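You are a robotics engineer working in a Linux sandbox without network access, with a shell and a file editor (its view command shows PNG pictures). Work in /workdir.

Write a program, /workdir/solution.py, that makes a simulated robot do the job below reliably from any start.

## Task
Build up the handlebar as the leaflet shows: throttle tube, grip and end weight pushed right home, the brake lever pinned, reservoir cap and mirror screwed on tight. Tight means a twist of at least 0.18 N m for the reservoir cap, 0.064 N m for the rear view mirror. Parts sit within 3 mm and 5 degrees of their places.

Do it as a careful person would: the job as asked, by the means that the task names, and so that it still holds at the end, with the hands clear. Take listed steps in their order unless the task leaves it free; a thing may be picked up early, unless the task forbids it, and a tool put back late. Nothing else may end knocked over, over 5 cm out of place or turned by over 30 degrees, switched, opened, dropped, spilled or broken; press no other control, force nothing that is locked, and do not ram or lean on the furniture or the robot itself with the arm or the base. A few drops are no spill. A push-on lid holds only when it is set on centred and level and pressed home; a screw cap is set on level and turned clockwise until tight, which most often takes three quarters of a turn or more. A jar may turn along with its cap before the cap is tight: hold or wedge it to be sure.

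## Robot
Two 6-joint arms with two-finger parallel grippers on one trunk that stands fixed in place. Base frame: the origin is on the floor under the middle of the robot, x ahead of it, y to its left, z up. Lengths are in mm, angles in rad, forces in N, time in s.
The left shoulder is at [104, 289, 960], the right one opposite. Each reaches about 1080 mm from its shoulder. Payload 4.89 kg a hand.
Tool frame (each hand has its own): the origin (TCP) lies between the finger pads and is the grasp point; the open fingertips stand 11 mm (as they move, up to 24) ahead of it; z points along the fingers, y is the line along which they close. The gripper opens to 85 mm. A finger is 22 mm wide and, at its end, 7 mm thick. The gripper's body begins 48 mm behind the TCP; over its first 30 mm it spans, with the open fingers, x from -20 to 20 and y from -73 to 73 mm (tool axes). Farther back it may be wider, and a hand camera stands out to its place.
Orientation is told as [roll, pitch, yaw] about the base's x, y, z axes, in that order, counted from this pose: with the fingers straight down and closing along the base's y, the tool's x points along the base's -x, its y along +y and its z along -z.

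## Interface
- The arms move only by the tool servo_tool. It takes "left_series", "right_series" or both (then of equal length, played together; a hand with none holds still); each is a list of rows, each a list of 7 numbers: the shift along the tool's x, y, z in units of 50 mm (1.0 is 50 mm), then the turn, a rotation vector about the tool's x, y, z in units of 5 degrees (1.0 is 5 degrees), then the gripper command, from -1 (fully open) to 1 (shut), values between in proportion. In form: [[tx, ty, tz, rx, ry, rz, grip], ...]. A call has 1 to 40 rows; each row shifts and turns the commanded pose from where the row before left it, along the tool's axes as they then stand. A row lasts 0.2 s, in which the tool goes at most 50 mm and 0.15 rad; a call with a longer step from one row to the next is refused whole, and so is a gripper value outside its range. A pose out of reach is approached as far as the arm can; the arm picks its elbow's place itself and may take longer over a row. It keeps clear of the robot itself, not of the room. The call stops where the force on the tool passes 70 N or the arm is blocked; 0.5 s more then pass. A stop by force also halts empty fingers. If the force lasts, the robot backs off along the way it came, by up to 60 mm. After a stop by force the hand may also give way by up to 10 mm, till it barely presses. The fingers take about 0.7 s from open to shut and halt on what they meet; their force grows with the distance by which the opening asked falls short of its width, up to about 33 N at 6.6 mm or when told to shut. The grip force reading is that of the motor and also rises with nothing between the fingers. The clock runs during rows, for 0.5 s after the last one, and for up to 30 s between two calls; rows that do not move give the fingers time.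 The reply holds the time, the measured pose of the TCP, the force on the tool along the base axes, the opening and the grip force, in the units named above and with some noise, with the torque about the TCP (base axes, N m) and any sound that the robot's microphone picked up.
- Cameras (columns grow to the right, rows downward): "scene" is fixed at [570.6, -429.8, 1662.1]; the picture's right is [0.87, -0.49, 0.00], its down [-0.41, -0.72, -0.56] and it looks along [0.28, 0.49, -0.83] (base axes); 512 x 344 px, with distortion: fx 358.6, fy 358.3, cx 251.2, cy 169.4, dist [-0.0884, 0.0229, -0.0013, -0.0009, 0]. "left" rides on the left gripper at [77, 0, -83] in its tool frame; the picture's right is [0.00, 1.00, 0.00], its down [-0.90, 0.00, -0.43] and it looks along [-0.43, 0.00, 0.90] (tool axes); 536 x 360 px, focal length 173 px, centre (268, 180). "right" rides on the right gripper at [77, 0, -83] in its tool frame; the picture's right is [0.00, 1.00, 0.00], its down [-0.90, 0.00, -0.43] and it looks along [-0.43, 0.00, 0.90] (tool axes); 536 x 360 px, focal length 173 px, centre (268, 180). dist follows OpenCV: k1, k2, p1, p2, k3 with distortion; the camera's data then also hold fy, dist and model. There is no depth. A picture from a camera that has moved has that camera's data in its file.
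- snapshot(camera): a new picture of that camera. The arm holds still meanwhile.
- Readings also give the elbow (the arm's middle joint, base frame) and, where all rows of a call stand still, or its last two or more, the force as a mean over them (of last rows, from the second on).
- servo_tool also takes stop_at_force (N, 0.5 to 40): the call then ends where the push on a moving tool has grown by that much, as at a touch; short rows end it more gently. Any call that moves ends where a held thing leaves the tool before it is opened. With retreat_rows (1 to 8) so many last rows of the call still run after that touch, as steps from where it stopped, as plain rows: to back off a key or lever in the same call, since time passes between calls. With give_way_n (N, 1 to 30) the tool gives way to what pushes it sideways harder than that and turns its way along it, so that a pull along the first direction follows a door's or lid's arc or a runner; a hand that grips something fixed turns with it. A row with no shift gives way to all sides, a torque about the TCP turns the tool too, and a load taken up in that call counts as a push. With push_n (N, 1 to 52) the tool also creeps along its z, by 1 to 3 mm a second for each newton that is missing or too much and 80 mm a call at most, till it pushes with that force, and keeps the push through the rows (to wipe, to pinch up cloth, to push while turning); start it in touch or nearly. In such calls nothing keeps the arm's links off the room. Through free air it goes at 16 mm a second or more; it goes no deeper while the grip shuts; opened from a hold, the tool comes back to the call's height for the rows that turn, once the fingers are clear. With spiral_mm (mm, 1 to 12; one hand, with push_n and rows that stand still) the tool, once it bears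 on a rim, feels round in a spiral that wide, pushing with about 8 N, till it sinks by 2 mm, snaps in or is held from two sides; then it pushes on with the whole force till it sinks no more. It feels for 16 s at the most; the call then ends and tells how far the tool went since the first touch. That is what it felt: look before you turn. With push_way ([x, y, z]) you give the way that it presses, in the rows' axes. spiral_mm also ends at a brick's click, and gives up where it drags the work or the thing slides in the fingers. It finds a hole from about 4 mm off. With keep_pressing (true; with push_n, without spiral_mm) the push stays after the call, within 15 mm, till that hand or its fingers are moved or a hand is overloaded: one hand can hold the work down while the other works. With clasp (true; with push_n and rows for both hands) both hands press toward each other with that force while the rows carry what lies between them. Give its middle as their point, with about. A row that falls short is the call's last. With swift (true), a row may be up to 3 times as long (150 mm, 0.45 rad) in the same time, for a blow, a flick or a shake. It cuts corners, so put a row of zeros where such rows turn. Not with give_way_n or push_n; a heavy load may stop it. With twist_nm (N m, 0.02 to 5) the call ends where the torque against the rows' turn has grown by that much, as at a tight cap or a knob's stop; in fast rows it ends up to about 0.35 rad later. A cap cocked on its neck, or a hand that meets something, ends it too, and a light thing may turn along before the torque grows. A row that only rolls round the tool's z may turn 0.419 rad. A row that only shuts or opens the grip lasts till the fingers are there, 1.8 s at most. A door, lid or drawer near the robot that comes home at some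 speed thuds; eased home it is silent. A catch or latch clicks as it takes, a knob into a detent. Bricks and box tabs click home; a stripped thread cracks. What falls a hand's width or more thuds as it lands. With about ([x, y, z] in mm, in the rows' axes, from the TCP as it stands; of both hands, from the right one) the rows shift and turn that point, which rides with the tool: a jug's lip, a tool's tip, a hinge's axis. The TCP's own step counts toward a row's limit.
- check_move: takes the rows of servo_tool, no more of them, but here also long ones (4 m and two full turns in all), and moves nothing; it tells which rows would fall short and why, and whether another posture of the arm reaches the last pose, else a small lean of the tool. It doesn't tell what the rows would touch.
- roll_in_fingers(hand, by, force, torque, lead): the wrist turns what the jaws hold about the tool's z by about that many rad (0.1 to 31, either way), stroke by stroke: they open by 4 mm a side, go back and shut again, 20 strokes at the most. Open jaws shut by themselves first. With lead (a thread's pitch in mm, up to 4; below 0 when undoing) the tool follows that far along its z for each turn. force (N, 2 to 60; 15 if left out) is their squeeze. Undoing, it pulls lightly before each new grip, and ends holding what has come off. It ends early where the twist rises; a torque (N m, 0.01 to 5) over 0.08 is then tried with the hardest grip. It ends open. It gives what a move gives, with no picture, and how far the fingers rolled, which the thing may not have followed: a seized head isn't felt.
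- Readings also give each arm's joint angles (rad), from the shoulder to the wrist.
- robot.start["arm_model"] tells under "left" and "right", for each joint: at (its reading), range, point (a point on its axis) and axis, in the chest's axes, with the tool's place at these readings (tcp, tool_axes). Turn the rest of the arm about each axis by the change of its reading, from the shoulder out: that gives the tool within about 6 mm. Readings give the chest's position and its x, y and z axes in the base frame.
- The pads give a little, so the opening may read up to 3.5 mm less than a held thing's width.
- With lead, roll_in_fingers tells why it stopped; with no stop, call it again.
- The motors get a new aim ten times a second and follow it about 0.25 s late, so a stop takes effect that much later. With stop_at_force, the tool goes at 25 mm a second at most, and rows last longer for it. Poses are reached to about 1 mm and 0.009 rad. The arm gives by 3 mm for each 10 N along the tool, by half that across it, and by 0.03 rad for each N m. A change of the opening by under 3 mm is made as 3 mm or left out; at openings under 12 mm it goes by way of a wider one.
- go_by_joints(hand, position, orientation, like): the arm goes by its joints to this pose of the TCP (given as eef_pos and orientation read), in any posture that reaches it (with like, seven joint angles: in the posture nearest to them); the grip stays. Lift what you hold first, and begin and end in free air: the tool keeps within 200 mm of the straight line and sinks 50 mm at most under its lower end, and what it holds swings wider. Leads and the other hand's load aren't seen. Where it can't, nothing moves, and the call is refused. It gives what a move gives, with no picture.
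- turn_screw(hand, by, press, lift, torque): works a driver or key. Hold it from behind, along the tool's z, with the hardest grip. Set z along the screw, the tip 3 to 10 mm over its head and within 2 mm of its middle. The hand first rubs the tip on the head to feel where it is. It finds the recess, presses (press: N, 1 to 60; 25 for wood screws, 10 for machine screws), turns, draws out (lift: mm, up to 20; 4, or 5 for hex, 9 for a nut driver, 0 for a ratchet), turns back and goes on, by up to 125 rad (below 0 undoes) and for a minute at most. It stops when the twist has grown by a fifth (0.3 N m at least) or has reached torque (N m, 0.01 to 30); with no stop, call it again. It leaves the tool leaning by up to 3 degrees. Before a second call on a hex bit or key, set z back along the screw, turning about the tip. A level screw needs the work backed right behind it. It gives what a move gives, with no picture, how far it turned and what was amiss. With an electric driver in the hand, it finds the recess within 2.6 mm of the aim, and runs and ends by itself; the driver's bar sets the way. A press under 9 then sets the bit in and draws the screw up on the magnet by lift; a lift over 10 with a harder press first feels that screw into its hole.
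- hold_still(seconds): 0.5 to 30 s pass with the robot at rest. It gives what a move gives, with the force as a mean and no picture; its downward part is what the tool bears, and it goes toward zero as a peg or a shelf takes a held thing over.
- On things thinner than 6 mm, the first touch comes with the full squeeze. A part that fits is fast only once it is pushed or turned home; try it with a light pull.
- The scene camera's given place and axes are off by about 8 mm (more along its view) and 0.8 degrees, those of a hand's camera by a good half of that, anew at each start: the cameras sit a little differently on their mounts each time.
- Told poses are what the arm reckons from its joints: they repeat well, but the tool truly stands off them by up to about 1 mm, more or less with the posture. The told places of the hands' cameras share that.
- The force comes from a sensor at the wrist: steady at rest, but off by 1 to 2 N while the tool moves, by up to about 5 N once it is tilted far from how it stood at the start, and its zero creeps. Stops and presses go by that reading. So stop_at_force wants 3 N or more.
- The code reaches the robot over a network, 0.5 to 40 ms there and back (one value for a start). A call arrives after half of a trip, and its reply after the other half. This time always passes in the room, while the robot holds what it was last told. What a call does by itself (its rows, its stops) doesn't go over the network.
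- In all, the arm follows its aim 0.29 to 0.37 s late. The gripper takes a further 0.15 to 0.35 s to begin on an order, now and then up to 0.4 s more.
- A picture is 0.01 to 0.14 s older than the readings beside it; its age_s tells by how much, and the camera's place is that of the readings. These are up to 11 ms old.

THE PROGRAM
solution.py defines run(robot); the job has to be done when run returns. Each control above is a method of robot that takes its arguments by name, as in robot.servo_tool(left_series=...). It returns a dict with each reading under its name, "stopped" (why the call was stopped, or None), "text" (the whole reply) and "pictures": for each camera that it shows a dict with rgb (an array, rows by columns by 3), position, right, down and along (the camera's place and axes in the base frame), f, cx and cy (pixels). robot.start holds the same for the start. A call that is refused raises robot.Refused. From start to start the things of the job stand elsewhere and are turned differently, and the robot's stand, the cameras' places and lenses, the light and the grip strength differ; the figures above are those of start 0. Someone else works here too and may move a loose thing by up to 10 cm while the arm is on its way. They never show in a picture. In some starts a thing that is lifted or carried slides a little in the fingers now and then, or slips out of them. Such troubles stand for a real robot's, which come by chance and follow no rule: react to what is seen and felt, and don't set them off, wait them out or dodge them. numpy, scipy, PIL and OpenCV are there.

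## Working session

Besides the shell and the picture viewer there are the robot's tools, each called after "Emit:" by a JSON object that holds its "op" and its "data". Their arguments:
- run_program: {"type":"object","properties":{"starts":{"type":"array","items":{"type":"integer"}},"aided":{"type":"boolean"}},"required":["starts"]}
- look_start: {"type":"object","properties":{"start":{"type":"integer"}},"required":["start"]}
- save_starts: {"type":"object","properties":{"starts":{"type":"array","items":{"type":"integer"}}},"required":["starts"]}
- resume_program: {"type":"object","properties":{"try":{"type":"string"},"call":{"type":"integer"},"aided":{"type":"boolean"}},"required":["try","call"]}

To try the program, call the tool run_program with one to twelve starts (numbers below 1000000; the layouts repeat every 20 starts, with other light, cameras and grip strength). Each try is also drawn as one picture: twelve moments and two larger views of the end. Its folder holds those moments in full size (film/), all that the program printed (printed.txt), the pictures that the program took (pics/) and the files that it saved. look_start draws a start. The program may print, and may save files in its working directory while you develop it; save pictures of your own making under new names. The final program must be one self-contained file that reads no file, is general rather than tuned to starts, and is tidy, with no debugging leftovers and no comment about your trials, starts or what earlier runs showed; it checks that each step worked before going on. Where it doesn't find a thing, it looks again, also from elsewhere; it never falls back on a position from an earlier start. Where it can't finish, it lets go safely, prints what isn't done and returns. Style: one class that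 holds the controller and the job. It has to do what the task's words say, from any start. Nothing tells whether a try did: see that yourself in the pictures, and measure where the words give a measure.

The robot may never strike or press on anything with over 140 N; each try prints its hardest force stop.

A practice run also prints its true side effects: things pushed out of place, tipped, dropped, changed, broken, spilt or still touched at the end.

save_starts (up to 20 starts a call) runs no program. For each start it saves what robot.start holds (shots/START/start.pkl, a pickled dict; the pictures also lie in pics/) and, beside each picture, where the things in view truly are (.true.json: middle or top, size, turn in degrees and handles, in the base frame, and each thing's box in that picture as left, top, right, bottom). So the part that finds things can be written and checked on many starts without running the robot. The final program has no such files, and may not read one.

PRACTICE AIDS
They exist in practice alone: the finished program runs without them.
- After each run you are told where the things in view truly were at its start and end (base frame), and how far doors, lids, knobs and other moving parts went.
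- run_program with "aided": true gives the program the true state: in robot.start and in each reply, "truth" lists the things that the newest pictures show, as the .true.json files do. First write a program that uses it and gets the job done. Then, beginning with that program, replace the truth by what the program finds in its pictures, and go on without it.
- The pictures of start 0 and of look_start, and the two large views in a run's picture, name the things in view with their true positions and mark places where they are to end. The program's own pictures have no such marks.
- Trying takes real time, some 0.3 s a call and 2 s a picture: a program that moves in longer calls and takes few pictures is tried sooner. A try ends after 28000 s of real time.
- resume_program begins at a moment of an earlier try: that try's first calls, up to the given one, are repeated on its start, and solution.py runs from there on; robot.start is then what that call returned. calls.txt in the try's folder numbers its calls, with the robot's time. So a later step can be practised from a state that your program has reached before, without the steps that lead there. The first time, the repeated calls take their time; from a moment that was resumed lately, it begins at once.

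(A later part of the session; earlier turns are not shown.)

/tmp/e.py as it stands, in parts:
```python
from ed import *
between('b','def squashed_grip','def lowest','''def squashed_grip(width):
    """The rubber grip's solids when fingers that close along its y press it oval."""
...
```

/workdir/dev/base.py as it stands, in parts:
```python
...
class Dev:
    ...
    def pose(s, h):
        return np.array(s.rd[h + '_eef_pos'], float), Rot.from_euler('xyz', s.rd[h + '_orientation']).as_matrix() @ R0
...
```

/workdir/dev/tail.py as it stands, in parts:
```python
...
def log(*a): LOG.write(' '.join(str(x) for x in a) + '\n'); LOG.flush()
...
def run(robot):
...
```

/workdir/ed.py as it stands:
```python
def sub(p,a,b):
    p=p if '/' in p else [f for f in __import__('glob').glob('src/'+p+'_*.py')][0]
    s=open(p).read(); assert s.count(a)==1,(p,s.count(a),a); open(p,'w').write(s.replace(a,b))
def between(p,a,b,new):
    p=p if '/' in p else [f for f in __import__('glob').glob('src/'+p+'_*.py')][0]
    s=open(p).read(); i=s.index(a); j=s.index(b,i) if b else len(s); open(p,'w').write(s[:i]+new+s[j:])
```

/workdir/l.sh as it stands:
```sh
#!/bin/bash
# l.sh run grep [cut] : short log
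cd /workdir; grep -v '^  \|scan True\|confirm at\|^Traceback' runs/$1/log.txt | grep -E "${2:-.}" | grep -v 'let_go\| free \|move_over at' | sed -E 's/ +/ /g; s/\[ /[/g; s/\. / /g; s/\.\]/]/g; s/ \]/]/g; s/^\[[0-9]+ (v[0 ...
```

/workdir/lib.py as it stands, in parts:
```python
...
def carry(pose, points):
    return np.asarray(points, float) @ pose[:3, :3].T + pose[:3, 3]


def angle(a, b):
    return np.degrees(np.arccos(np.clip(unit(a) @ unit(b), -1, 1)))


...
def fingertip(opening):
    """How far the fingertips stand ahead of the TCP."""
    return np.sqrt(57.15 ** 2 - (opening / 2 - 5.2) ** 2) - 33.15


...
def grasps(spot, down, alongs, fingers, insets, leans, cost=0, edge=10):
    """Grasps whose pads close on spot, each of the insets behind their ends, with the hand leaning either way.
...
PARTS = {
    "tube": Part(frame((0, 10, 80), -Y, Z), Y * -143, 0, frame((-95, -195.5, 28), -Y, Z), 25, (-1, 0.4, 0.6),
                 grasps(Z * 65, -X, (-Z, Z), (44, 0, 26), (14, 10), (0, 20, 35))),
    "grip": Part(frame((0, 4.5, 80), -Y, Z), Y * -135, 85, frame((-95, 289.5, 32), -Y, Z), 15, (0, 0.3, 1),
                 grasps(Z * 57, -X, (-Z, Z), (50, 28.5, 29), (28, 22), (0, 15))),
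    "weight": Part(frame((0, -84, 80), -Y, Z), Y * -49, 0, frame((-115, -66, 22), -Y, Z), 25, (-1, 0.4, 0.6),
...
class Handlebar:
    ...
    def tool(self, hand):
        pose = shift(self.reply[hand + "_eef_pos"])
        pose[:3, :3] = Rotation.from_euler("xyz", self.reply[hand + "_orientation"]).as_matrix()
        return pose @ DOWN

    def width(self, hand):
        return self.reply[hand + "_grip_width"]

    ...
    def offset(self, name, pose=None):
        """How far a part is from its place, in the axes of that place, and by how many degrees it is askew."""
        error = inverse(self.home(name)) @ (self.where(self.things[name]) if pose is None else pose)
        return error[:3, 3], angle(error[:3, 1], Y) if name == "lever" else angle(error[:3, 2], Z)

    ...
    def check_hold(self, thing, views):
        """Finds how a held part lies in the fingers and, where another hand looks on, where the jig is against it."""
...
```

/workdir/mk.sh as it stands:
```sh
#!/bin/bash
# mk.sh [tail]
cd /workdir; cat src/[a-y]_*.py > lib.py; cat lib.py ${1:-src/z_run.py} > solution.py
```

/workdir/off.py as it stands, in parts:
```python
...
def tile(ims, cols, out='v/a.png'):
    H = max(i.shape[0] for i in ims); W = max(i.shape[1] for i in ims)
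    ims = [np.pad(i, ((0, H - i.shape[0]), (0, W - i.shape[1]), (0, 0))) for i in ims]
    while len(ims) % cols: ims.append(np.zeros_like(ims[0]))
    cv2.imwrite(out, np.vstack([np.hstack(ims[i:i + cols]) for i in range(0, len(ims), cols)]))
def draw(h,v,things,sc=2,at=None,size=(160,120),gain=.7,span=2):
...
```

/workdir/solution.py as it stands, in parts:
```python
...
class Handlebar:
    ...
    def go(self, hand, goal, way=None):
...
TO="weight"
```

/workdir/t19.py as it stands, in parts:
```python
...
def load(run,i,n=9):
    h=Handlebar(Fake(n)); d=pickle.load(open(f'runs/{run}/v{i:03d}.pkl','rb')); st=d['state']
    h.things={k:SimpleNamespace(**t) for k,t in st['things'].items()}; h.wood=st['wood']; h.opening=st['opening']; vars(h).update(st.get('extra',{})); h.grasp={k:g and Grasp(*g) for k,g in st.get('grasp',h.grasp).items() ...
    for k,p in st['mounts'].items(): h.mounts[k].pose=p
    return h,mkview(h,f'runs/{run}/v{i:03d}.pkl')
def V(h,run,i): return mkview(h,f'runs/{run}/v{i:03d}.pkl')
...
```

Emit:
{"op": "run_program", "data": {"starts": [18,0,7,16,3], "aided": true}}

```text
start 18: the program ran to its end; ended at 1186 s after 477 calls; force stops 0; side effects: none; picture: runs/048_start18/film.png
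truly, at the start (base frame, mm): throttle tube middle [709.0, -388.0, 782.0], turned -33.0 degrees; rubber grip middle [709.0, 100.0, 786.0], turned -121.0 degrees; bar end weight middle [689.0, -226.0, 776.0], turned -92.0 degrees; brake lever middle [911.0, -365.0, 770.0], turned -90.0 degrees; pivot pin middle [913.0, -178.0, 760.0], turned -59.0 degrees; rubber diaphragm middle [945.0, 71.0, 760.0], turned 172.0 degrees; diaphragm plate middle [631.0, 152.0, 753.0], turned -163.0 degrees; reservoir cap middle [869.0, 95.0, 763.0], turned -90.0 degrees; rear view mirror middle [929.0, 165.0, 835.0], turned -90.0 degrees
truly, at the end (base frame, mm): rubber grip middle [803.0, -186.0, 833.0], turned 0.0 degrees; bar end weight middle [803.0, -245.0, 833.0], turned 90.0 degrees; brake lever middle [853.0, -150.0, 832.0], turned -91.0 degrees; pivot pin middle [843.0, -80.0, 839.0], turned -145.0 degrees; reservoir cap middle [847.0, -20.0, 871.0], turned -117.0 degrees; rear view mirror middle [803.0, -51.0, 937.0], turned -89.0 degrees

start 0: the program ran to its end; ended at 500 s after 266 calls; force stops 0; side effects: none; picture: runs/048_start0/film.png
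truly, at the start (base frame, mm): throttle tube middle [709.0, -188.0, 782.0], turned -39.0 degrees; rubber grip middle [709.0, 300.0, 786.0], turned -119.0 degrees; bar end weight middle [689.0, -26.0, 776.0], turned -93.0 degrees; brake lever middle [911.0, -165.0, 770.0], turned -90.0 degrees; pivot pin middle [974.0, 21.0, 756.0], turned 57.0 degrees; rubber diaphragm middle [915.0, 468.0, 746.0], turned -140.0 degrees; diaphragm plate middle [793.0, 416.0, 759.0], turned -26.0 degrees; reservoir cap middle [835.0, 324.0, 763.0], turned -99.0 degrees; rear view mirror middle [929.0, 365.0, 835.0], turned -90.0 degrees
truly, at the end (base frame, mm): throttle tube middle [804.0, 16.0, 833.0], turned -180.0 degrees; rubber grip middle [804.0, -75.0, 831.0], turned 169.0 degrees; bar end weight middle [689.0, -26.0, 776.0], turned -98.0 degrees; brake lever middle [911.0, -165.0, 770.0], turned -90.0 degrees; pivot pin middle [974.0, 21.0, 756.0], turned 57.0 degrees; rubber diaphragm middle [915.0, 468.0, 746.0], turned -140.0 degrees; diaphragm plate middle [793.0, 416.0, 759.0], turned -26.0 degrees; reservoir cap middle [835.0, 324.0, 763.0], turned -99.0 degrees; rear view mirror middle [929.0, 365.0, 835.0], turned -90.0 degrees
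Stopped: the grip is not in its place. Not done: grip, weight, lever, pin, diaphragm, plate, cap, mirror.

start 7: the program ran to its end; ended at 1354 s after 555 calls; force stops 0; side effects: none; picture: runs/048_start7/film.png
truly, at the start (base frame, mm): throttle tube middle [709.0, -388.0, 782.0], turned -33.0 degrees; rubber grip middle [709.0, 100.0, 786.0], turned -122.0 degrees; bar end weight middle [689.0, -226.0, 776.0], turned -92.0 degrees; brake lever middle [911.0, -365.0, 770.0], turned -90.0 degrees; pivot pin middle [939.0, -212.0, 760.0], turned -54.0 degrees; rubber diaphragm middle [718.0, 237.0, 755.0], turned -115.0 degrees; diaphragm plate middle [876.0, 195.0, 759.0], turned -170.0 degrees; reservoir cap middle [869.0, 95.0, 763.0], turned -90.0 degrees; rear view mirror middle [929.0, 165.0, 835.0], turned -90.0 degrees
truly, at the end (base frame, mm): rubber grip middle [803.0, -186.0, 833.0], turned 180.0 degrees; bar end weight middle [803.0, -245.0, 833.0], turned 90.0 degrees; brake lever middle [854.0, -150.0, 832.0], turned -91.0 degrees; pivot pin middle [843.0, -81.0, 839.0], turned -146.0 degrees; reservoir cap middle [847.0, -20.0, 871.0], turned -118.0 degrees; rear view mirror middle [803.0, -51.0, 937.0], turned -89.0 degrees
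Trying anew: the diaphragm is no longer where it was seen.
Trying anew: no hand can take the cap as it lies.
Trying anew: no hand can take the cap as it lies.
Trying anew: no hand can take the cap as it lies.
Trying anew: no hand can take the cap as it lies.
Trying anew: no hand can take the cap as it lies.

start 16: the program ran to its end; ended at 2135 s after 932 calls; force stops 0; side effects: none; picture: runs/048_start16/film.png
truly, at the start (base frame, mm): throttle tube middle [709.0, -338.0, 782.0], turned -33.0 degrees; rubber grip middle [709.0, 150.0, 786.0], turned -122.0 degrees; bar end weight middle [689.0, -176.0, 776.0], turned -92.0 degrees; brake lever middle [911.0, -315.0, 770.0], turned -90.0 degrees; pivot pin middle [913.0, -107.0, 760.0], turned 40.0 degrees; rubber diaphragm middle [694.0, 274.0, 760.0], turned 112.0 degrees; diaphragm plate middle [774.0, 293.0, 748.0], turned -168.0 degrees; reservoir cap middle [869.0, 145.0, 763.0], turned -90.0 degrees; rear view mirror middle [929.0, 215.0, 835.0], turned -90.0 degrees
truly, at the end (base frame, mm): rubber grip middle [804.0, -136.0, 833.0], turned 2.0 degrees; bar end weight middle [804.0, -195.0, 833.0], turned 90.0 degrees; brake lever middle [854.0, -100.0, 832.0], turned -91.0 degrees; pivot pin middle [844.0, -30.0, 839.0], turned 98.0 degrees; reservoir cap middle [848.0, 30.0, 871.0], turned -117.0 degrees; rear view mirror middle [805.0, -11.0, 939.0], turned 108.0 degrees
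Trying anew: the mirror does not get tight.
Trying anew: the mirror is nowhere to be seen.
Trying anew: the mirror is nowhere to be seen.
Trying anew: the mirror is nowhere to be seen.
Trying anew: the mirror is nowhere to be seen.
Trying anew: the mirror is nowhere to be seen.
Trying anew: the mirror is nowhere to be seen.
Trying anew: the mirror is nowhere to be seen.
Trying anew: the mirror is nowhere to be seen.
Stopped: the mirror is not in its place. Not done: mirror.

start 3: the program ran to its end; ended at 492 s after 260 calls; force stops 0; side effects: none; picture: runs/048_start3/film.png
truly, at the start (base frame, mm): throttle tube middle [709.0, -288.0, 782.0], turned -33.0 degrees; rubber grip middle [709.0, 200.0, 786.0], turned -122.0 degrees; bar end weight middle [689.0, -126.0, 776.0], turned -92.0 degrees; brake lever middle [911.0, -265.0, 770.0], turned -90.0 degrees; rubber diaphragm middle [633.0, 224.0, 756.0], turned -3.0 degrees; diaphragm plate middle [812.0, 353.0, 745.0], turned 56.0 degrees; reservoir cap middle [835.0, 207.0, 763.0], turned 39.0 degrees; rear view mirror middle [929.0, 265.0, 835.0], turned -90.0 degrees; handlebar middle [819.0, -4.0, 812.0], turned -90.0 degrees
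truly, at the end (base frame, mm): throttle tube middle [805.0, -82.0, 833.0], turned -180.0 degrees; rubber grip middle [805.0, -86.0, 833.0], turned 180.0 degrees; bar end weight middle [689.0, -126.0, 776.0], turned -101.0 degrees; brake lever middle [911.0, -265.0, 770.0], turned -90.0 degrees; rubber diaphragm middle [633.0, 225.0, 756.0], turned -3.0 degrees; diaphragm plate middle [812.0, 353.0, 745.0], turned 56.0 degrees; reservoir cap middle [835.0, 207.0, 763.0], turned 39.0 degrees; rear view mirror middle [929.0, 265.0, 835.0], turned -90.0 degrees
Stopped: the grip is not in its place. Not done: grip, weight, lever, pin, diaphragm, plate, cap, mirror.
```

```bash
cd /workdir; sed -i "s/between('b','def squashed_grip'/between('c','def squashed_grip'/" /tmp/e.py && PYTHONPATH=. python3 /tmp/e.py && echo EDIT OK; cat > go.sh <<'EOF'
#!/bin/bash
# go.sh [TO] : apply /tmp/e.py (if present), dev build; a failed edit leaves a solution that stops at once
cd /workdir; echo 'def run(robot): print("BUILD FAILED")' > solution.py
if [ -f /tmp/e.py ]; then PYTHONPATH=. python3 /tmp/e.py || exit 1; mv /tmp/e.py /tmp/e_last.py; fi
./mk.sh dev/tail.py; [ -n "$1" ] && echo "TO='$1'" >> solution.py
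(cd /tmp && python3 -c "exec(open('/workdir/solution.py').read())") && echo BUILT $(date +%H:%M)
EOF
chmod +x go.sh; rm /tmp/e.py; ./l.sh 048_start7 ' cap ' 120 | head -16; ./l.sh 048_start16 ' mirror |STOP' 120 | sed -n '/mirror/,$p' | head -30; grep '   F' runs/048_start16/log.txt | sed -E 's/ +/ /g' | tr '\n' ' '
```

```text
EDIT OK
v127 cap locate at [65.1 225.2 9.9] tilt 180 s.55/84,.53/89,.55/85 ERR [0.1 0.1 0.7] tilt 0
v127 cap move_over FAILED no hand can take the cap as it lies at [65.1 225.2 9.9] tilt 180 s.55/84,.53/89,.55/85 ERR [0.
v130 cap locate at [64.9 225 10] tilt 179 s.60/87,.55/89,.55/85 ERR [-0.1 -0.2 0.8] tilt 0
v130 cap move_over FAILED no hand can take the cap as it lies at [64.9 225 10] tilt 179 s.60/87,.55/89,.55/85 ERR [-0.1 
v133 cap locate at [65 225 10.1] tilt 180 s.60/86,.51/88,.54/85 ERR [0 -0.1 0.9] tilt 0
v133 cap move_over FAILED no hand can take the cap as it lies at [65 225 10.1] tilt 180 s.60/86,.51/88,.54/85 ERR [0 -0.
v136 cap locate at [65.1 225.1 9.9] tilt 180 s.61/87,.55/89,.54/85 ERR [0.1 -0.1 0.8] tilt 0
v136 cap move_over FAILED no hand can take the cap as it lies at [65.1 225.1 9.9] tilt 180 s.61/87,.55/89,.54/85 ERR [0.
v139 cap locate at [64.7 225 10.2] tilt 180 s.62/87,.51/89,.56/85 ERR [-0.2 -0.1 1.1] tilt 0
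v139 cap move_over FAILED no hand can take the cap as it lies at [64.7 225 10.2] tilt 180 s.62/87,.51/89,.56/85 ERR [-0.
v142 cap locate at [64.9 225.3 9.5] tilt 0 s.61/87,.53/89,.56/85 ERR [-0 0.2 0.3] tilt 0
v145 cap take off [21.2 115.1 -107.3] 0.6 s.62/87,.55/89,.48/85,.66/77,.62/97,.55/103 l w49.1 F[1.1 -0.1 0.8]
v146 cap hold off [20.2 115.6 -66.8] 1.9 s.73/75 l w49.1 F[0.4 0.1 -0.5] ERR [-1.8 0.9 1.5] tilt 0
v148 cap hold off [0.2 -0.2 27.6] 0.7 s.73/50,.59/31 l w49.1 F[0 -0.6 0.1] ERR [-0.3 0 0.6] tilt 2
v148 cap line_up off [0.1 -0.2 28.6] 0.2 s.73/50,.59/31 l w49.1 F[0.2 -0.7 0.1]
v148 cap push True off [-0.2 0.3 5.2] 0.1 s.73/50,.59/31 l w49.1 F[0.3 0.2 0.8]
v128 mirror locate at [124.7 294.8 81.9] tilt 0 s.54/148,.53/122,.57/125 ERR [-0.4 -0.3 0.3] tilt 0
v131 mirror take at [125.2 295 81.8] tilt 0 s.53/146,.51/121,.56/124,.74/132,.61/174,.56/175 l w16.0 F[0.6 1.3 0.1]
v132 mirror hold at [125.6 293.9 121.5] tilt 1 s.54/152 l w16.0 F[0 0.8 -1.8] ERR [0.4 -1.3 -0.2] tilt 0
v134 mirror hold off [-2.5 2.9 22] 1.7 s.62/96,.32/210 l w16.0 F[-0.5 0.8 -1.7] ERR [-0.6 0.8 -1.2] tilt 1
v134 mirror line_up off [0.3 1 24] 0.4 s.62/96,.32/210 l w16.0 F[-0.2 1.2 -2]
v134 mirror push True off [-0.2 0.6 8.4] 0.4 s.62/96,.32/210 l w16.0 F[-0.5 1.8 -0.9]
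v134 mirror push True off [-0.3 1.2 8.4] 0.4 s.62/96,.32/210 l w16.0 F[-0.3 1.6 -1.2]
v134 mirror push True off [-0.9 0.7 2.3] 0.4 s.62/96,.32/210 l w16.0 F[-0.2 0.8 0]
v134 mirror feed True off [-0.9 0.7 2.3] 0.4 s.62/96,.32/210 l w16.0 F[-0.2 0.8 0]
v137 mirror locate off [-0.4 0.5 3.7] 0.4 s.72/122,.59/99,.65/100 ERR [-0.4 0.4 -0] tilt 0
v138 mirror confirm off [-0.4 0.4 3.7] 0.4 s.73/123,.58/99,.65/99,.68/114 ERR [-0.3 0.4 -0.1] tilt 0
v139 mirror confirm off [-0.2 0.3 3.8] 0.3 s.72/123,.59/98,.65/99,.67/115,.70/125 ERR [-0.3 0.3 0] tilt 0
v140 mirror confirm off [-0.1 0.3 3.8] 0.3 s.72/124,.59/98,.65/99,.68/115,.69/125,.68/113 ERR [-0.2 0.3 0] tilt 0
v140 mirror take off [-1 0.3 3.8] 0.8 s.72/124,.59/98,.65/99,.68/115,.69/125,.68/113 r w16.0 F[-3.8 -0.4 0.4]
[409] STOP right None | ['right hand out of reach, approached as far as the arm can: row 3 (row 3: joint 3 at its end (1
[417] STOP right None | ['right hand out of reach, approached as far as the arm can: row 3 (row 3: joint 3 at its end (1
[425] STOP right None | ['right hand out of reach, approached as far as the arm can: row 3 (row 3: joint 3 at its end (1
[433] STOP right None | ['right hand out of reach, approached as far as the arm can: row 4 (row 4: joint 3 at its end (1
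[441] STOP right None | ['right hand out of reach, approached as far as the arm can: row 3 (row 3: joint 3 at its end (1
[448] STOP right None | ['right hand out of reach, approached as far as the arm can: row 3 (row 3: joint 3 at its end (1
[449] STOP right None | ['right hand out of reach, approached as far as the arm can: row 7 (row 7: joint 3 at its end (1
[457] STOP right None | ['right hand out of reach, approached as far as the arm can: row 1 (row 1: joint 3 at its end (1
[465] STOP right None | ['right hand out of reach, approached as far as the arm can: row 3 (row 3: joint 3 at its end (1
[466] STOP right None | ['right hand out of reach, approached as far as the arm can: row 9 (row 9: joint 3 at its end (1
[474] STOP right None | ['right hand out of reach, approached as far as the arm can: row 3 (row 3: joint 3 at its end (1
[482] STOP right None | ['right hand out of reach, approached as far as the arm can: row 2 (row 2: joint 3 at its end (1
v140 mirror screw_mirror FAILED the mirror does not get tight off [2.7 -2.5 2.3] 0.9 s.72/124,.59/98,.65/99,.68/115,.69/
v147 mirror scan False
v149 mirror scan False
v153 mirror scan False
 F [-0.2 0.8 0. ] [-0.03, 0.03, 0.03]  F [-1.1 0.1 0.6] [-0.02, -0.22, 0.03]  F [5.1 0.4 0.1] [0.25, -0.55, 0.02]  F [-0.7 0.8 3.7] [0.04, -0.26, 0.02]  F [-1.8 -2.2 4.5] [-0.02, -0.23, 0.04]  F [-1.9 -0.2 0.3] [0.02, -0.24, 0.04]  F [-1.4 -0.3 -0.1] [0.05, -0.17, 0.02]  F [-1.8 -0.3 0.1] [0.03, -0.24, 0.02]  F [-1.5 -0.1 -0.1] [0.02, -0.2, 0.02]  F [-1.2 0.1 -0.5] [-0.01, -0.15, 0.02]  F [-1.9 0. -0.2] [0.02, -0.26, 0.03]  F [-1.8 -0.8 0.3] [0.12, -0.25, 0.01]  F [-2. -0.5 0. ] [0.09, -0.28, 0.02]  F [-1.9 0. 0.1] [0.03, -0.26, 0.02] 
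```

```bash
cd /workdir && ./go.sh weight
```

```text
BUILT 23:50
```

Emit:
{"op": "run_program", "data": {"starts": [18,0,7,3], "aided": true}}

```text
start 18: the program ran to its end; ended at 251 s after 124 calls; force stops 0; side effects: none; picture: runs/049_start18/film.png
truly, at the start (base frame, mm): throttle tube middle [709.0, -388.0, 782.0], turned -33.0 degrees; rubber grip middle [709.0, 100.0, 786.0], turned -121.0 degrees; bar end weight middle [689.0, -226.0, 776.0], turned -92.0 degrees; brake lever middle [911.0, -365.0, 770.0], turned -90.0 degrees; pivot pin middle [913.0, -178.0, 760.0], turned -59.0 degrees; rubber diaphragm middle [945.0, 71.0, 760.0], turned 172.0 degrees; diaphragm plate middle [631.0, 152.0, 753.0], turned -163.0 degrees; reservoir cap middle [869.0, 95.0, 763.0], turned -90.0 degrees; rear view mirror middle [929.0, 165.0, 835.0], turned -90.0 degrees
truly, at the end (base frame, mm): throttle tube middle [804.0, -183.0, 833.0], turned 178.0 degrees; rubber grip middle [804.0, -186.0, 833.0], turned 180.0 degrees; bar end weight middle [689.0, -226.0, 776.0], turned -96.0 degrees; brake lever middle [911.0, -365.0, 770.0], turned -90.0 degrees; pivot pin middle [913.0, -178.0, 760.0], turned -59.0 degrees; rubber diaphragm middle [945.0, 71.0, 760.0], turned 172.0 degrees; diaphragm plate middle [631.0, 152.0, 753.0], turned -164.0 degrees; reservoir cap middle [869.0, 95.0, 763.0], turned -90.0 degrees; rear view mirror middle [929.0, 165.0, 835.0], turned -90.0 degrees
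Stopped: dev stop. Not done: weight, lever, pin, diaphragm, plate, cap, mirror.

start 0: the program ran to its end; ended at 317 s after 162 calls; force stops 0; side effects: none; picture: runs/049_start0/film.png
truly, at the start (base frame, mm): throttle tube middle [709.0, -188.0, 782.0], turned -39.0 degrees; rubber grip middle [709.0, 300.0, 786.0], turned -119.0 degrees; bar end weight middle [689.0, -26.0, 776.0], turned -93.0 degrees; brake lever middle [911.0, -165.0, 770.0], turned -90.0 degrees; pivot pin middle [974.0, 21.0, 756.0], turned 57.0 degrees; rubber diaphragm middle [915.0, 468.0, 746.0], turned -140.0 degrees; diaphragm plate middle [793.0, 416.0, 759.0], turned -26.0 degrees; reservoir cap middle [835.0, 324.0, 763.0], turned -99.0 degrees; rear view mirror middle [929.0, 365.0, 835.0], turned -90.0 degrees
truly, at the end (base frame, mm): throttle tube middle [805.0, 17.0, 833.0], turned -180.0 degrees; rubber grip middle [805.0, 14.0, 833.0], turned -180.0 degrees; bar end weight middle [689.0, -26.0, 776.0], turned -97.0 degrees; brake lever middle [911.0, -165.0, 770.0], turned -90.0 degrees; pivot pin middle [974.0, 21.0, 756.0], turned 57.0 degrees; rubber diaphragm middle [915.0, 468.0, 746.0], turned -140.0 degrees; diaphragm plate middle [793.0, 416.0, 759.0], turned -26.0 degrees; reservoir cap middle [835.0, 324.0, 763.0], turned -99.0 degrees; rear view mirror middle [929.0, 365.0, 835.0], turned -90.0 degrees
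Trying anew: the grip is not in the left hand.
Trying anew: the right hand has no clear way.
Stopped: dev stop. Not done: weight, lever, pin, diaphragm, plate, cap, mirror.

start 7: the program ran to its end; ended at 243 s after 116 calls; force stops 0; side effects: none; picture: runs/049_start7/film.png
truly, at the start (base frame, mm): throttle tube middle [709.0, -388.0, 782.0], turned -33.0 degrees; rubber grip middle [709.0, 100.0, 786.0], turned -122.0 degrees; bar end weight middle [689.0, -226.0, 776.0], turned -92.0 degrees; brake lever middle [911.0, -365.0, 770.0], turned -90.0 degrees; pivot pin middle [939.0, -212.0, 760.0], turned -54.0 degrees; rubber diaphragm middle [718.0, 237.0, 755.0], turned -115.0 degrees; diaphragm plate middle [876.0, 195.0, 759.0], turned -170.0 degrees; reservoir cap middle [869.0, 95.0, 763.0], turned -90.0 degrees; rear view mirror middle [929.0, 165.0, 835.0], turned -90.0 degrees
truly, at the end (base frame, mm): throttle tube middle [804.0, -183.0, 833.0], turned 180.0 degrees; rubber grip middle [804.0, -186.0, 833.0], turned 180.0 degrees; bar end weight middle [689.0, -226.0, 776.0], turned -95.0 degrees; brake lever middle [911.0, -365.0, 770.0], turned -90.0 degrees; pivot pin middle [937.0, -210.0, 761.0], turned -54.0 degrees; rubber diaphragm middle [718.0, 237.0, 755.0], turned -113.0 degrees; diaphragm plate middle [876.0, 195.0, 759.0], turned -170.0 degrees; reservoir cap middle [869.0, 95.0, 763.0], turned -90.0 degrees; rear view mirror middle [929.0, 165.0, 835.0], turned -90.0 degrees
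Stopped: dev stop. Not done: weight, lever, pin, diaphragm, plate, cap, mirror.

start 3: the program ran to its end; ended at 246 s after 123 calls; force stops 0; side effects: none; picture: runs/049_start3/film.png
truly, at the start (base frame, mm): throttle tube middle [709.0, -288.0, 782.0], turned -33.0 degrees; rubber grip middle [709.0, 200.0, 786.0], turned -122.0 degrees; bar end weight middle [689.0, -126.0, 776.0], turned -92.0 degrees; brake lever middle [911.0, -265.0, 770.0], turned -90.0 degrees; rubber diaphragm middle [633.0, 224.0, 756.0], turned -3.0 degrees; diaphragm plate middle [812.0, 353.0, 745.0], turned 56.0 degrees; reservoir cap middle [835.0, 207.0, 763.0], turned 39.0 degrees; rear view mirror middle [929.0, 265.0, 835.0], turned -90.0 degrees; handlebar middle [819.0, -4.0, 812.0], turned -90.0 degrees
truly, at the end (base frame, mm): throttle tube middle [804.0, -83.0, 833.0], turned 180.0 degrees; rubber grip middle [804.0, -86.0, 833.0], turned -180.0 degrees; bar end weight middle [689.0, -126.0, 776.0], turned -96.0 degrees; brake lever middle [911.0, -265.0, 770.0], turned -90.0 degrees; pivot pin middle [960.0, -172.0, 761.0], turned 159.0 degrees; rubber diaphragm middle [633.0, 224.0, 756.0], turned -3.0 degrees; diaphragm plate middle [812.0, 353.0, 745.0], turned 56.0 degrees; reservoir cap middle [835.0, 207.0, 763.0], turned 39.0 degrees; rear view mirror middle [929.0, 265.0, 835.0], turned -90.0 degrees
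Stopped: dev stop. Not done: weight, lever, pin, diaphragm, plate, cap, mirror.
```

```bash
cd /workdir; for s in 18 0 7 3; do echo "# $s"; ./l.sh 049_start$s ' grip (hold|start|push|locate off|take off)|STOP' 120 | sed -E 's/ grip//; s/ s\.[^ ]+ . / /; s/tilt.*//' | tail -n +2 | head -14; done
```

```text
# 18
v37 push False off [0.1 0.2 112.2] 0.3 w32.8 F[-0.2 -1.4 0.3]
v39 push False off [-0.4 -0.3 100.2] 0.3 w33.2 F[-0.4 -1.9 0.3]
v41 start_grip True off [-0 -0.1 101.6] 0.5 w34.1 F[-0.2 -0.3 -0.1]
v41 push False off [0.3 0.4 4.2] 0.6 w34.1 F[-1.7 -1.6 0.6]
v41 push True off [0.5 0.1 2.5] 0.5 w34.1 F[0 -1.9 0.6]
v44 locate off [-1.5 -0.5 0.4] 0.2 s.73/139,.80/125,.73/108 ERR [-0.2 0.9 -0.2] 
# 0
v37 push False off [-0.2 0.1 110.5] 0.1 w32.8 F[0.6 0.8 -1.4]
v39 start_grip FAILED the grip is not in the left hand off [-2.1 -2.4 111.6] 3.9 w32.8 F[0.6 0.8
v48 take off [-6.6 -5.7 116] 36.0 w34.0 F[0.7 0.4 0.3]
v53 push False off [0.3 0 111.1] 0.1 w34.0 F[-1.5 1.6 -0.7]
v55 push False off [-0.2 0.2 100] 0.1 w34.0 F[-1.4 1.7 -0.7]
v57 start_grip True off [0.2 0.2 100.1] 0.1 w34.0 F[-0.9 0.8 -0.2]
v57 push False off [-0.2 0 4.7] 0.1 w34.0 F[-1.2 1.2 -0.7]
v57 push True off [0 -0.7 0.3] 0.1 w34.0 F[-1.3 -0.1 -1.1]
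v60 locate off [-1.5 -0.5 0.7] 0.3 s.78/122,.81/126,.85/96 ERR [-0 0.6 -0.8] 
# 7
v37 push False off [0.5 0.1 102.1] 0.3 w33.1 F[-0.6 -0.7 -1.9]
v39 start_grip True off [-0.2 0 103] 0.3 w34.3 F[-1.1 -0.8 -1.4]
v39 push False off [0.7 0.2 7.2] 0.2 w34.3 F[0.3 -3 -3.9]
v39 push True off [1.1 0.2 1.5] 0.2 w34.3 F[-1.3 -2.3 -2.5]
v42 locate off [-1.3 -0.3 0.4] 0.1 s.75/132,.81/120,.75/102 ERR [-0 0.6 -0.1] 
# 3
v37 push False off [-0.5 -1.3 110] 0.5 w32.8 F[-1.7 -0.8 0.1]
v39 push False off [0.5 0.7 97.9] 0.2 w33.2 F[-1.5 -1.5 -0.5]
v41 start_grip True off [-0.5 0.1 97.8] 0.2 w34.3 F[-0.8 -0.1 -2.3]
v41 push False off [-1 0.1 6.9] 0.1 w34.3 F[-0.3 -1.6 0.6]
v41 push True off [-1.4 0 0] 0.2 w34.3 F[-0.6 -1.8 0.3]
v44 locate off [-1.3 -0.1 0.4] 0.2 s.78/140,.83/130,.72/110 ERR [-1.1 1.6 -0.1] 
```

```bash
cd /workdir && for s in 18 0 7 3; do echo "# $s"; ./l.sh 049_start$s ' grip (hold|straighten|push|free|let_go|locate)|STOP' 140 | sed -E 's/ grip//; s/F\[[^]]*\]//' | grep -E 'v3[5-9]|v4[0-5]' | grep -v 'straighten\|push' | head -6; done;  cat > t23.py <<'EOF'
exec(open('t19.py').read()); ims=[]
for run,i in (('049_start0',35),('049_start0',37),('049_start0',39)):
    h,v=load(run,i); a=V(h,run,i-1); at=carry(h.things['jig'].pose,(0,-140,80)); t=h.things['grip']
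    ims+=[draw(h,a,[t],2,at,(200,150)),draw(h,v,[t],2,at,(200,130))]
tile([ims[k] for k in (0,2,4,1,3,5)],3)
EOF
python3 t23.py
```

```text
# 18
v44 locate off [-1.5 -0.5 0.4] 0.2 s.73/139,.80/125,.73/108 ERR [-0.2 0.9 -0.2] tilt 90
# 0
v45 locate at [22.6 -160.2 44.2] tilt 119 s.67/106,.81/123,.67/147 ERR [-0 -0.3 -0.5] tilt 119
# 7
v42 locate off [-1.3 -0.3 0.4] 0.1 s.75/132,.81/120,.75/102 ERR [-0 0.6 -0.1] tilt 90
# 3
v44 locate off [-1.3 -0.1 0.4] 0.2 s.78/140,.83/130,.72/110 ERR [-1.1 1.6 -0.1] tilt 90
```

View /workdir/v/a.png

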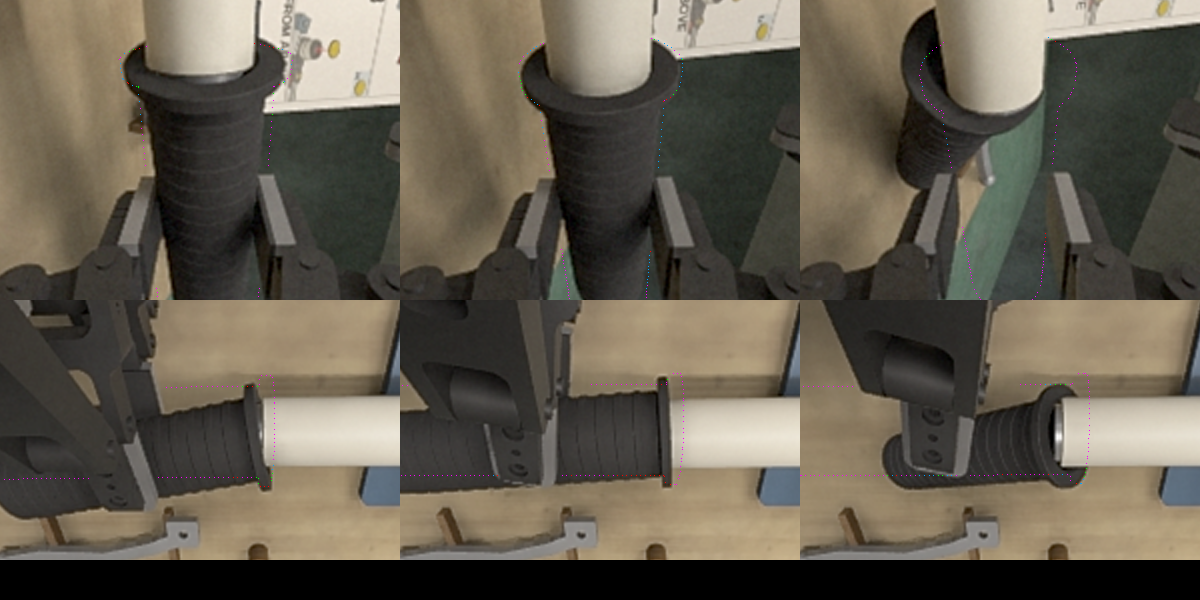

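```bash
cd /workdir && cat > t26.py <<'EOF'
exec(open('t19.py').read())
for run in sorted(glob.glob(f'runs/{sys.argv[1]}*')):
    run=run[5:]; out=[]; L=open(f'runs/{run}/log.txt').read().split('\n')
    for l in L:
        if ' grip check_hold off' in l:
            i=int(l.split()[1][1:]); h,v=load(run,i); a=V(h,run,i-1); t=h.things['grip']; h.grasp[t.hand]=PARTS['grip'].grasps[0]
            try: h.check_hold(t,[a,v])
            except RuntimeError: continue
            t=h.things['grip']; off,ask=h.offset('grip'); ax=t.pose[:3,2]; p=t.pose[:3,3]-ax*t.pose[0,3]/ax[0]
            out.append(f"d{off[2]:.0f} ({off[0]:.1f},{off[1]:.1f}) {ask:.0f}° in{fingertip(h.width(t.hand))-p[2]:.0f} w{h.width(t.hand)}")
    print(run,t.hand[0],f'{angle(h.tool(t.hand)[:3,2],-Z):.0f}',' | '.join(out[:6]))
EOF
python3 t26.py 049; python3 t26.py 043
```

```text
049_start0 r 70 d135 (0.3,1.0) 1° in21 w28.8 | d118 (-0.9,-3.1) 12° in5 w33.2 | d115 (-0.6,-1.3) 5° in-1 w33.2 | d115 (-6.5,-4.7) 35° in25 w50.0 | d132 (-0.1,-1.3) 1° in25 w34.0 | d116 (0.1,0.3) 0° in25 w34.0
049_start18 r 71 d133 (0.5,-1.1) 0° in26 w28.8 | d119 (-1.4,-2.4) 12° in11 w33.2 | d116 (0.4,2.3) 0° in10 w32.8 | d113 (1.2,2.5) 2° in10 w32.8 | d101 (1.0,1.7) 4° in10 w33.2
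049_start3 l 71 d133 (0.3,0.2) 1° in21 w28.7 | d118 (-1.4,-3.0) 9° in8 w33.2 | d114 (0.0,-0.7) 4° in3 w32.8 | d110 (-0.7,-0.7) 1° in2 w32.8 | d98 (-0.6,-0.5) 1° in2 w33.2
049_start7 r 71 d134 (-0.1,-0.3) 1° in26 w29.2 | d118 (-1.2,-2.5) 14° in9 w32.8 | d114 (-0.1,-0.2) 2° in6 w33.1 | d103 (0.2,0.6) 1° in6 w33.1
043_start12 l 72 d133 (0.5,-0.7) 1° in19 w28.9 | d120 (-0.6,-0.8) 1° in19 w28.9 | d120 (-0.3,-2.8) 5° in12 w33.3 | d102 (-0.6,0.0) 4° in9 w33.3 | d135 (-0.6,1.3) 0° in8 w32.8 | d118 (-0.9,-0.7) 1° in9 w32.5
```

```bash
cd /workdir && ls && wc -l src/* && cat go.sh mk.sh l.sh res.py
```

```text
c0.py
c1.py
cal9.pkl
dev
ed.py
go.sh
l.sh
lg.sh
lib.py
log.txt
m0.py
mk.sh
o1.py
o2.py
off.py
par.sh
pics
res.py
runs
sheet.py
shots
show.py
solution.py
src
start0
t1.py
t10.py
t11.py
t12.py
t13.py
t14.py
t15.py
t16.py
t17.py
t18.py
t19.py
t2.py
t20.py
t21.py
t22.py
t23.py
t24.py
t25.py
t26.py
t3.py
t4.py
t5.py
t6.py
t7.py
t8.py
t9.py
tab.py
v
  190 src/a_geo.py
  102 src/b_shapes.py
  127 src/c_parts.py
  173 src/d_motion.py
  243 src/e_vision.py
   75 src/f_plan.py
  472 src/g_job.py
    4 src/z_run.py
 1386 total
#!/bin/bash
# go.sh [TO] : apply /tmp/e.py (if present), dev build; a failed edit leaves a solution that stops at once
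cd /workdir; echo 'def run(robot): print("BUILD FAILED")' > solution.py
if [ -f /tmp/e.py ]; then PYTHONPATH=. python3 /tmp/e.py || exit 1; mv /tmp/e.py /tmp/e_last.py; fi
./mk.sh dev/tail.py; [ -n "$1" ] && echo "TO='$1'" >> solution.py
(cd /tmp && python3 -c "exec(open('/workdir/solution.py').read())") && echo BUILT $(date +%H:%M)
#!/bin/bash
# mk.sh [tail]
cd /workdir; cat src/[a-y]_*.py > lib.py; cat lib.py ${1:-src/z_run.py} > solution.py
#!/bin/bash
# l.sh run grep [cut] : short log
cd /workdir; grep -v '^  \|scan True\|confirm at\|^Traceback' runs/$1/log.txt | grep -E "${2:-.}" | grep -v 'let_go\| free \|move_over at' | sed -E 's/ +/ /g; s/\[ /[/g; s/\. / /g; s/\.\]/]/g; s/ \]/]/g; s/^\[[0-9]+ (v[0-9]+) [0-9]+s\]/\1/; s/; the commanded pose.*//; s/check_hold/hold/' | cut -c1-${3:-130}
# res.py run_dir part : dev solution that resumes at a part's start
import sys,pickle,zlib,base64,subprocess,os
subprocess.run(['./mk.sh','dev/tail.py']); d=sys.argv[1]
n,st=pickle.load(open(f'runs/{d}/state_{sys.argv[2]}.pkl','rb'))
s=open('solution.py').read().replace("STATE = None","STATE = %r"%base64.b64encode(zlib.compress(pickle.dumps(st))).decode()).replace("FROM = None","FROM = %r"%sys.argv[2])
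s=s.replace("lens = robot.start[\"pictures\"][\"left\"]","lens = dict(f=172.8,cx=268,cy=180)").replace('robot.start["arm_model"][hand]["point"][0]','(60,SIDE[hand]*420,0)')
s+=''.join(open(f).read() for f in sys.argv[3:])
open('solution.py','w').write(s); print('own call',n); os.system(f"wc -l runs/{d}/calls.txt")
```

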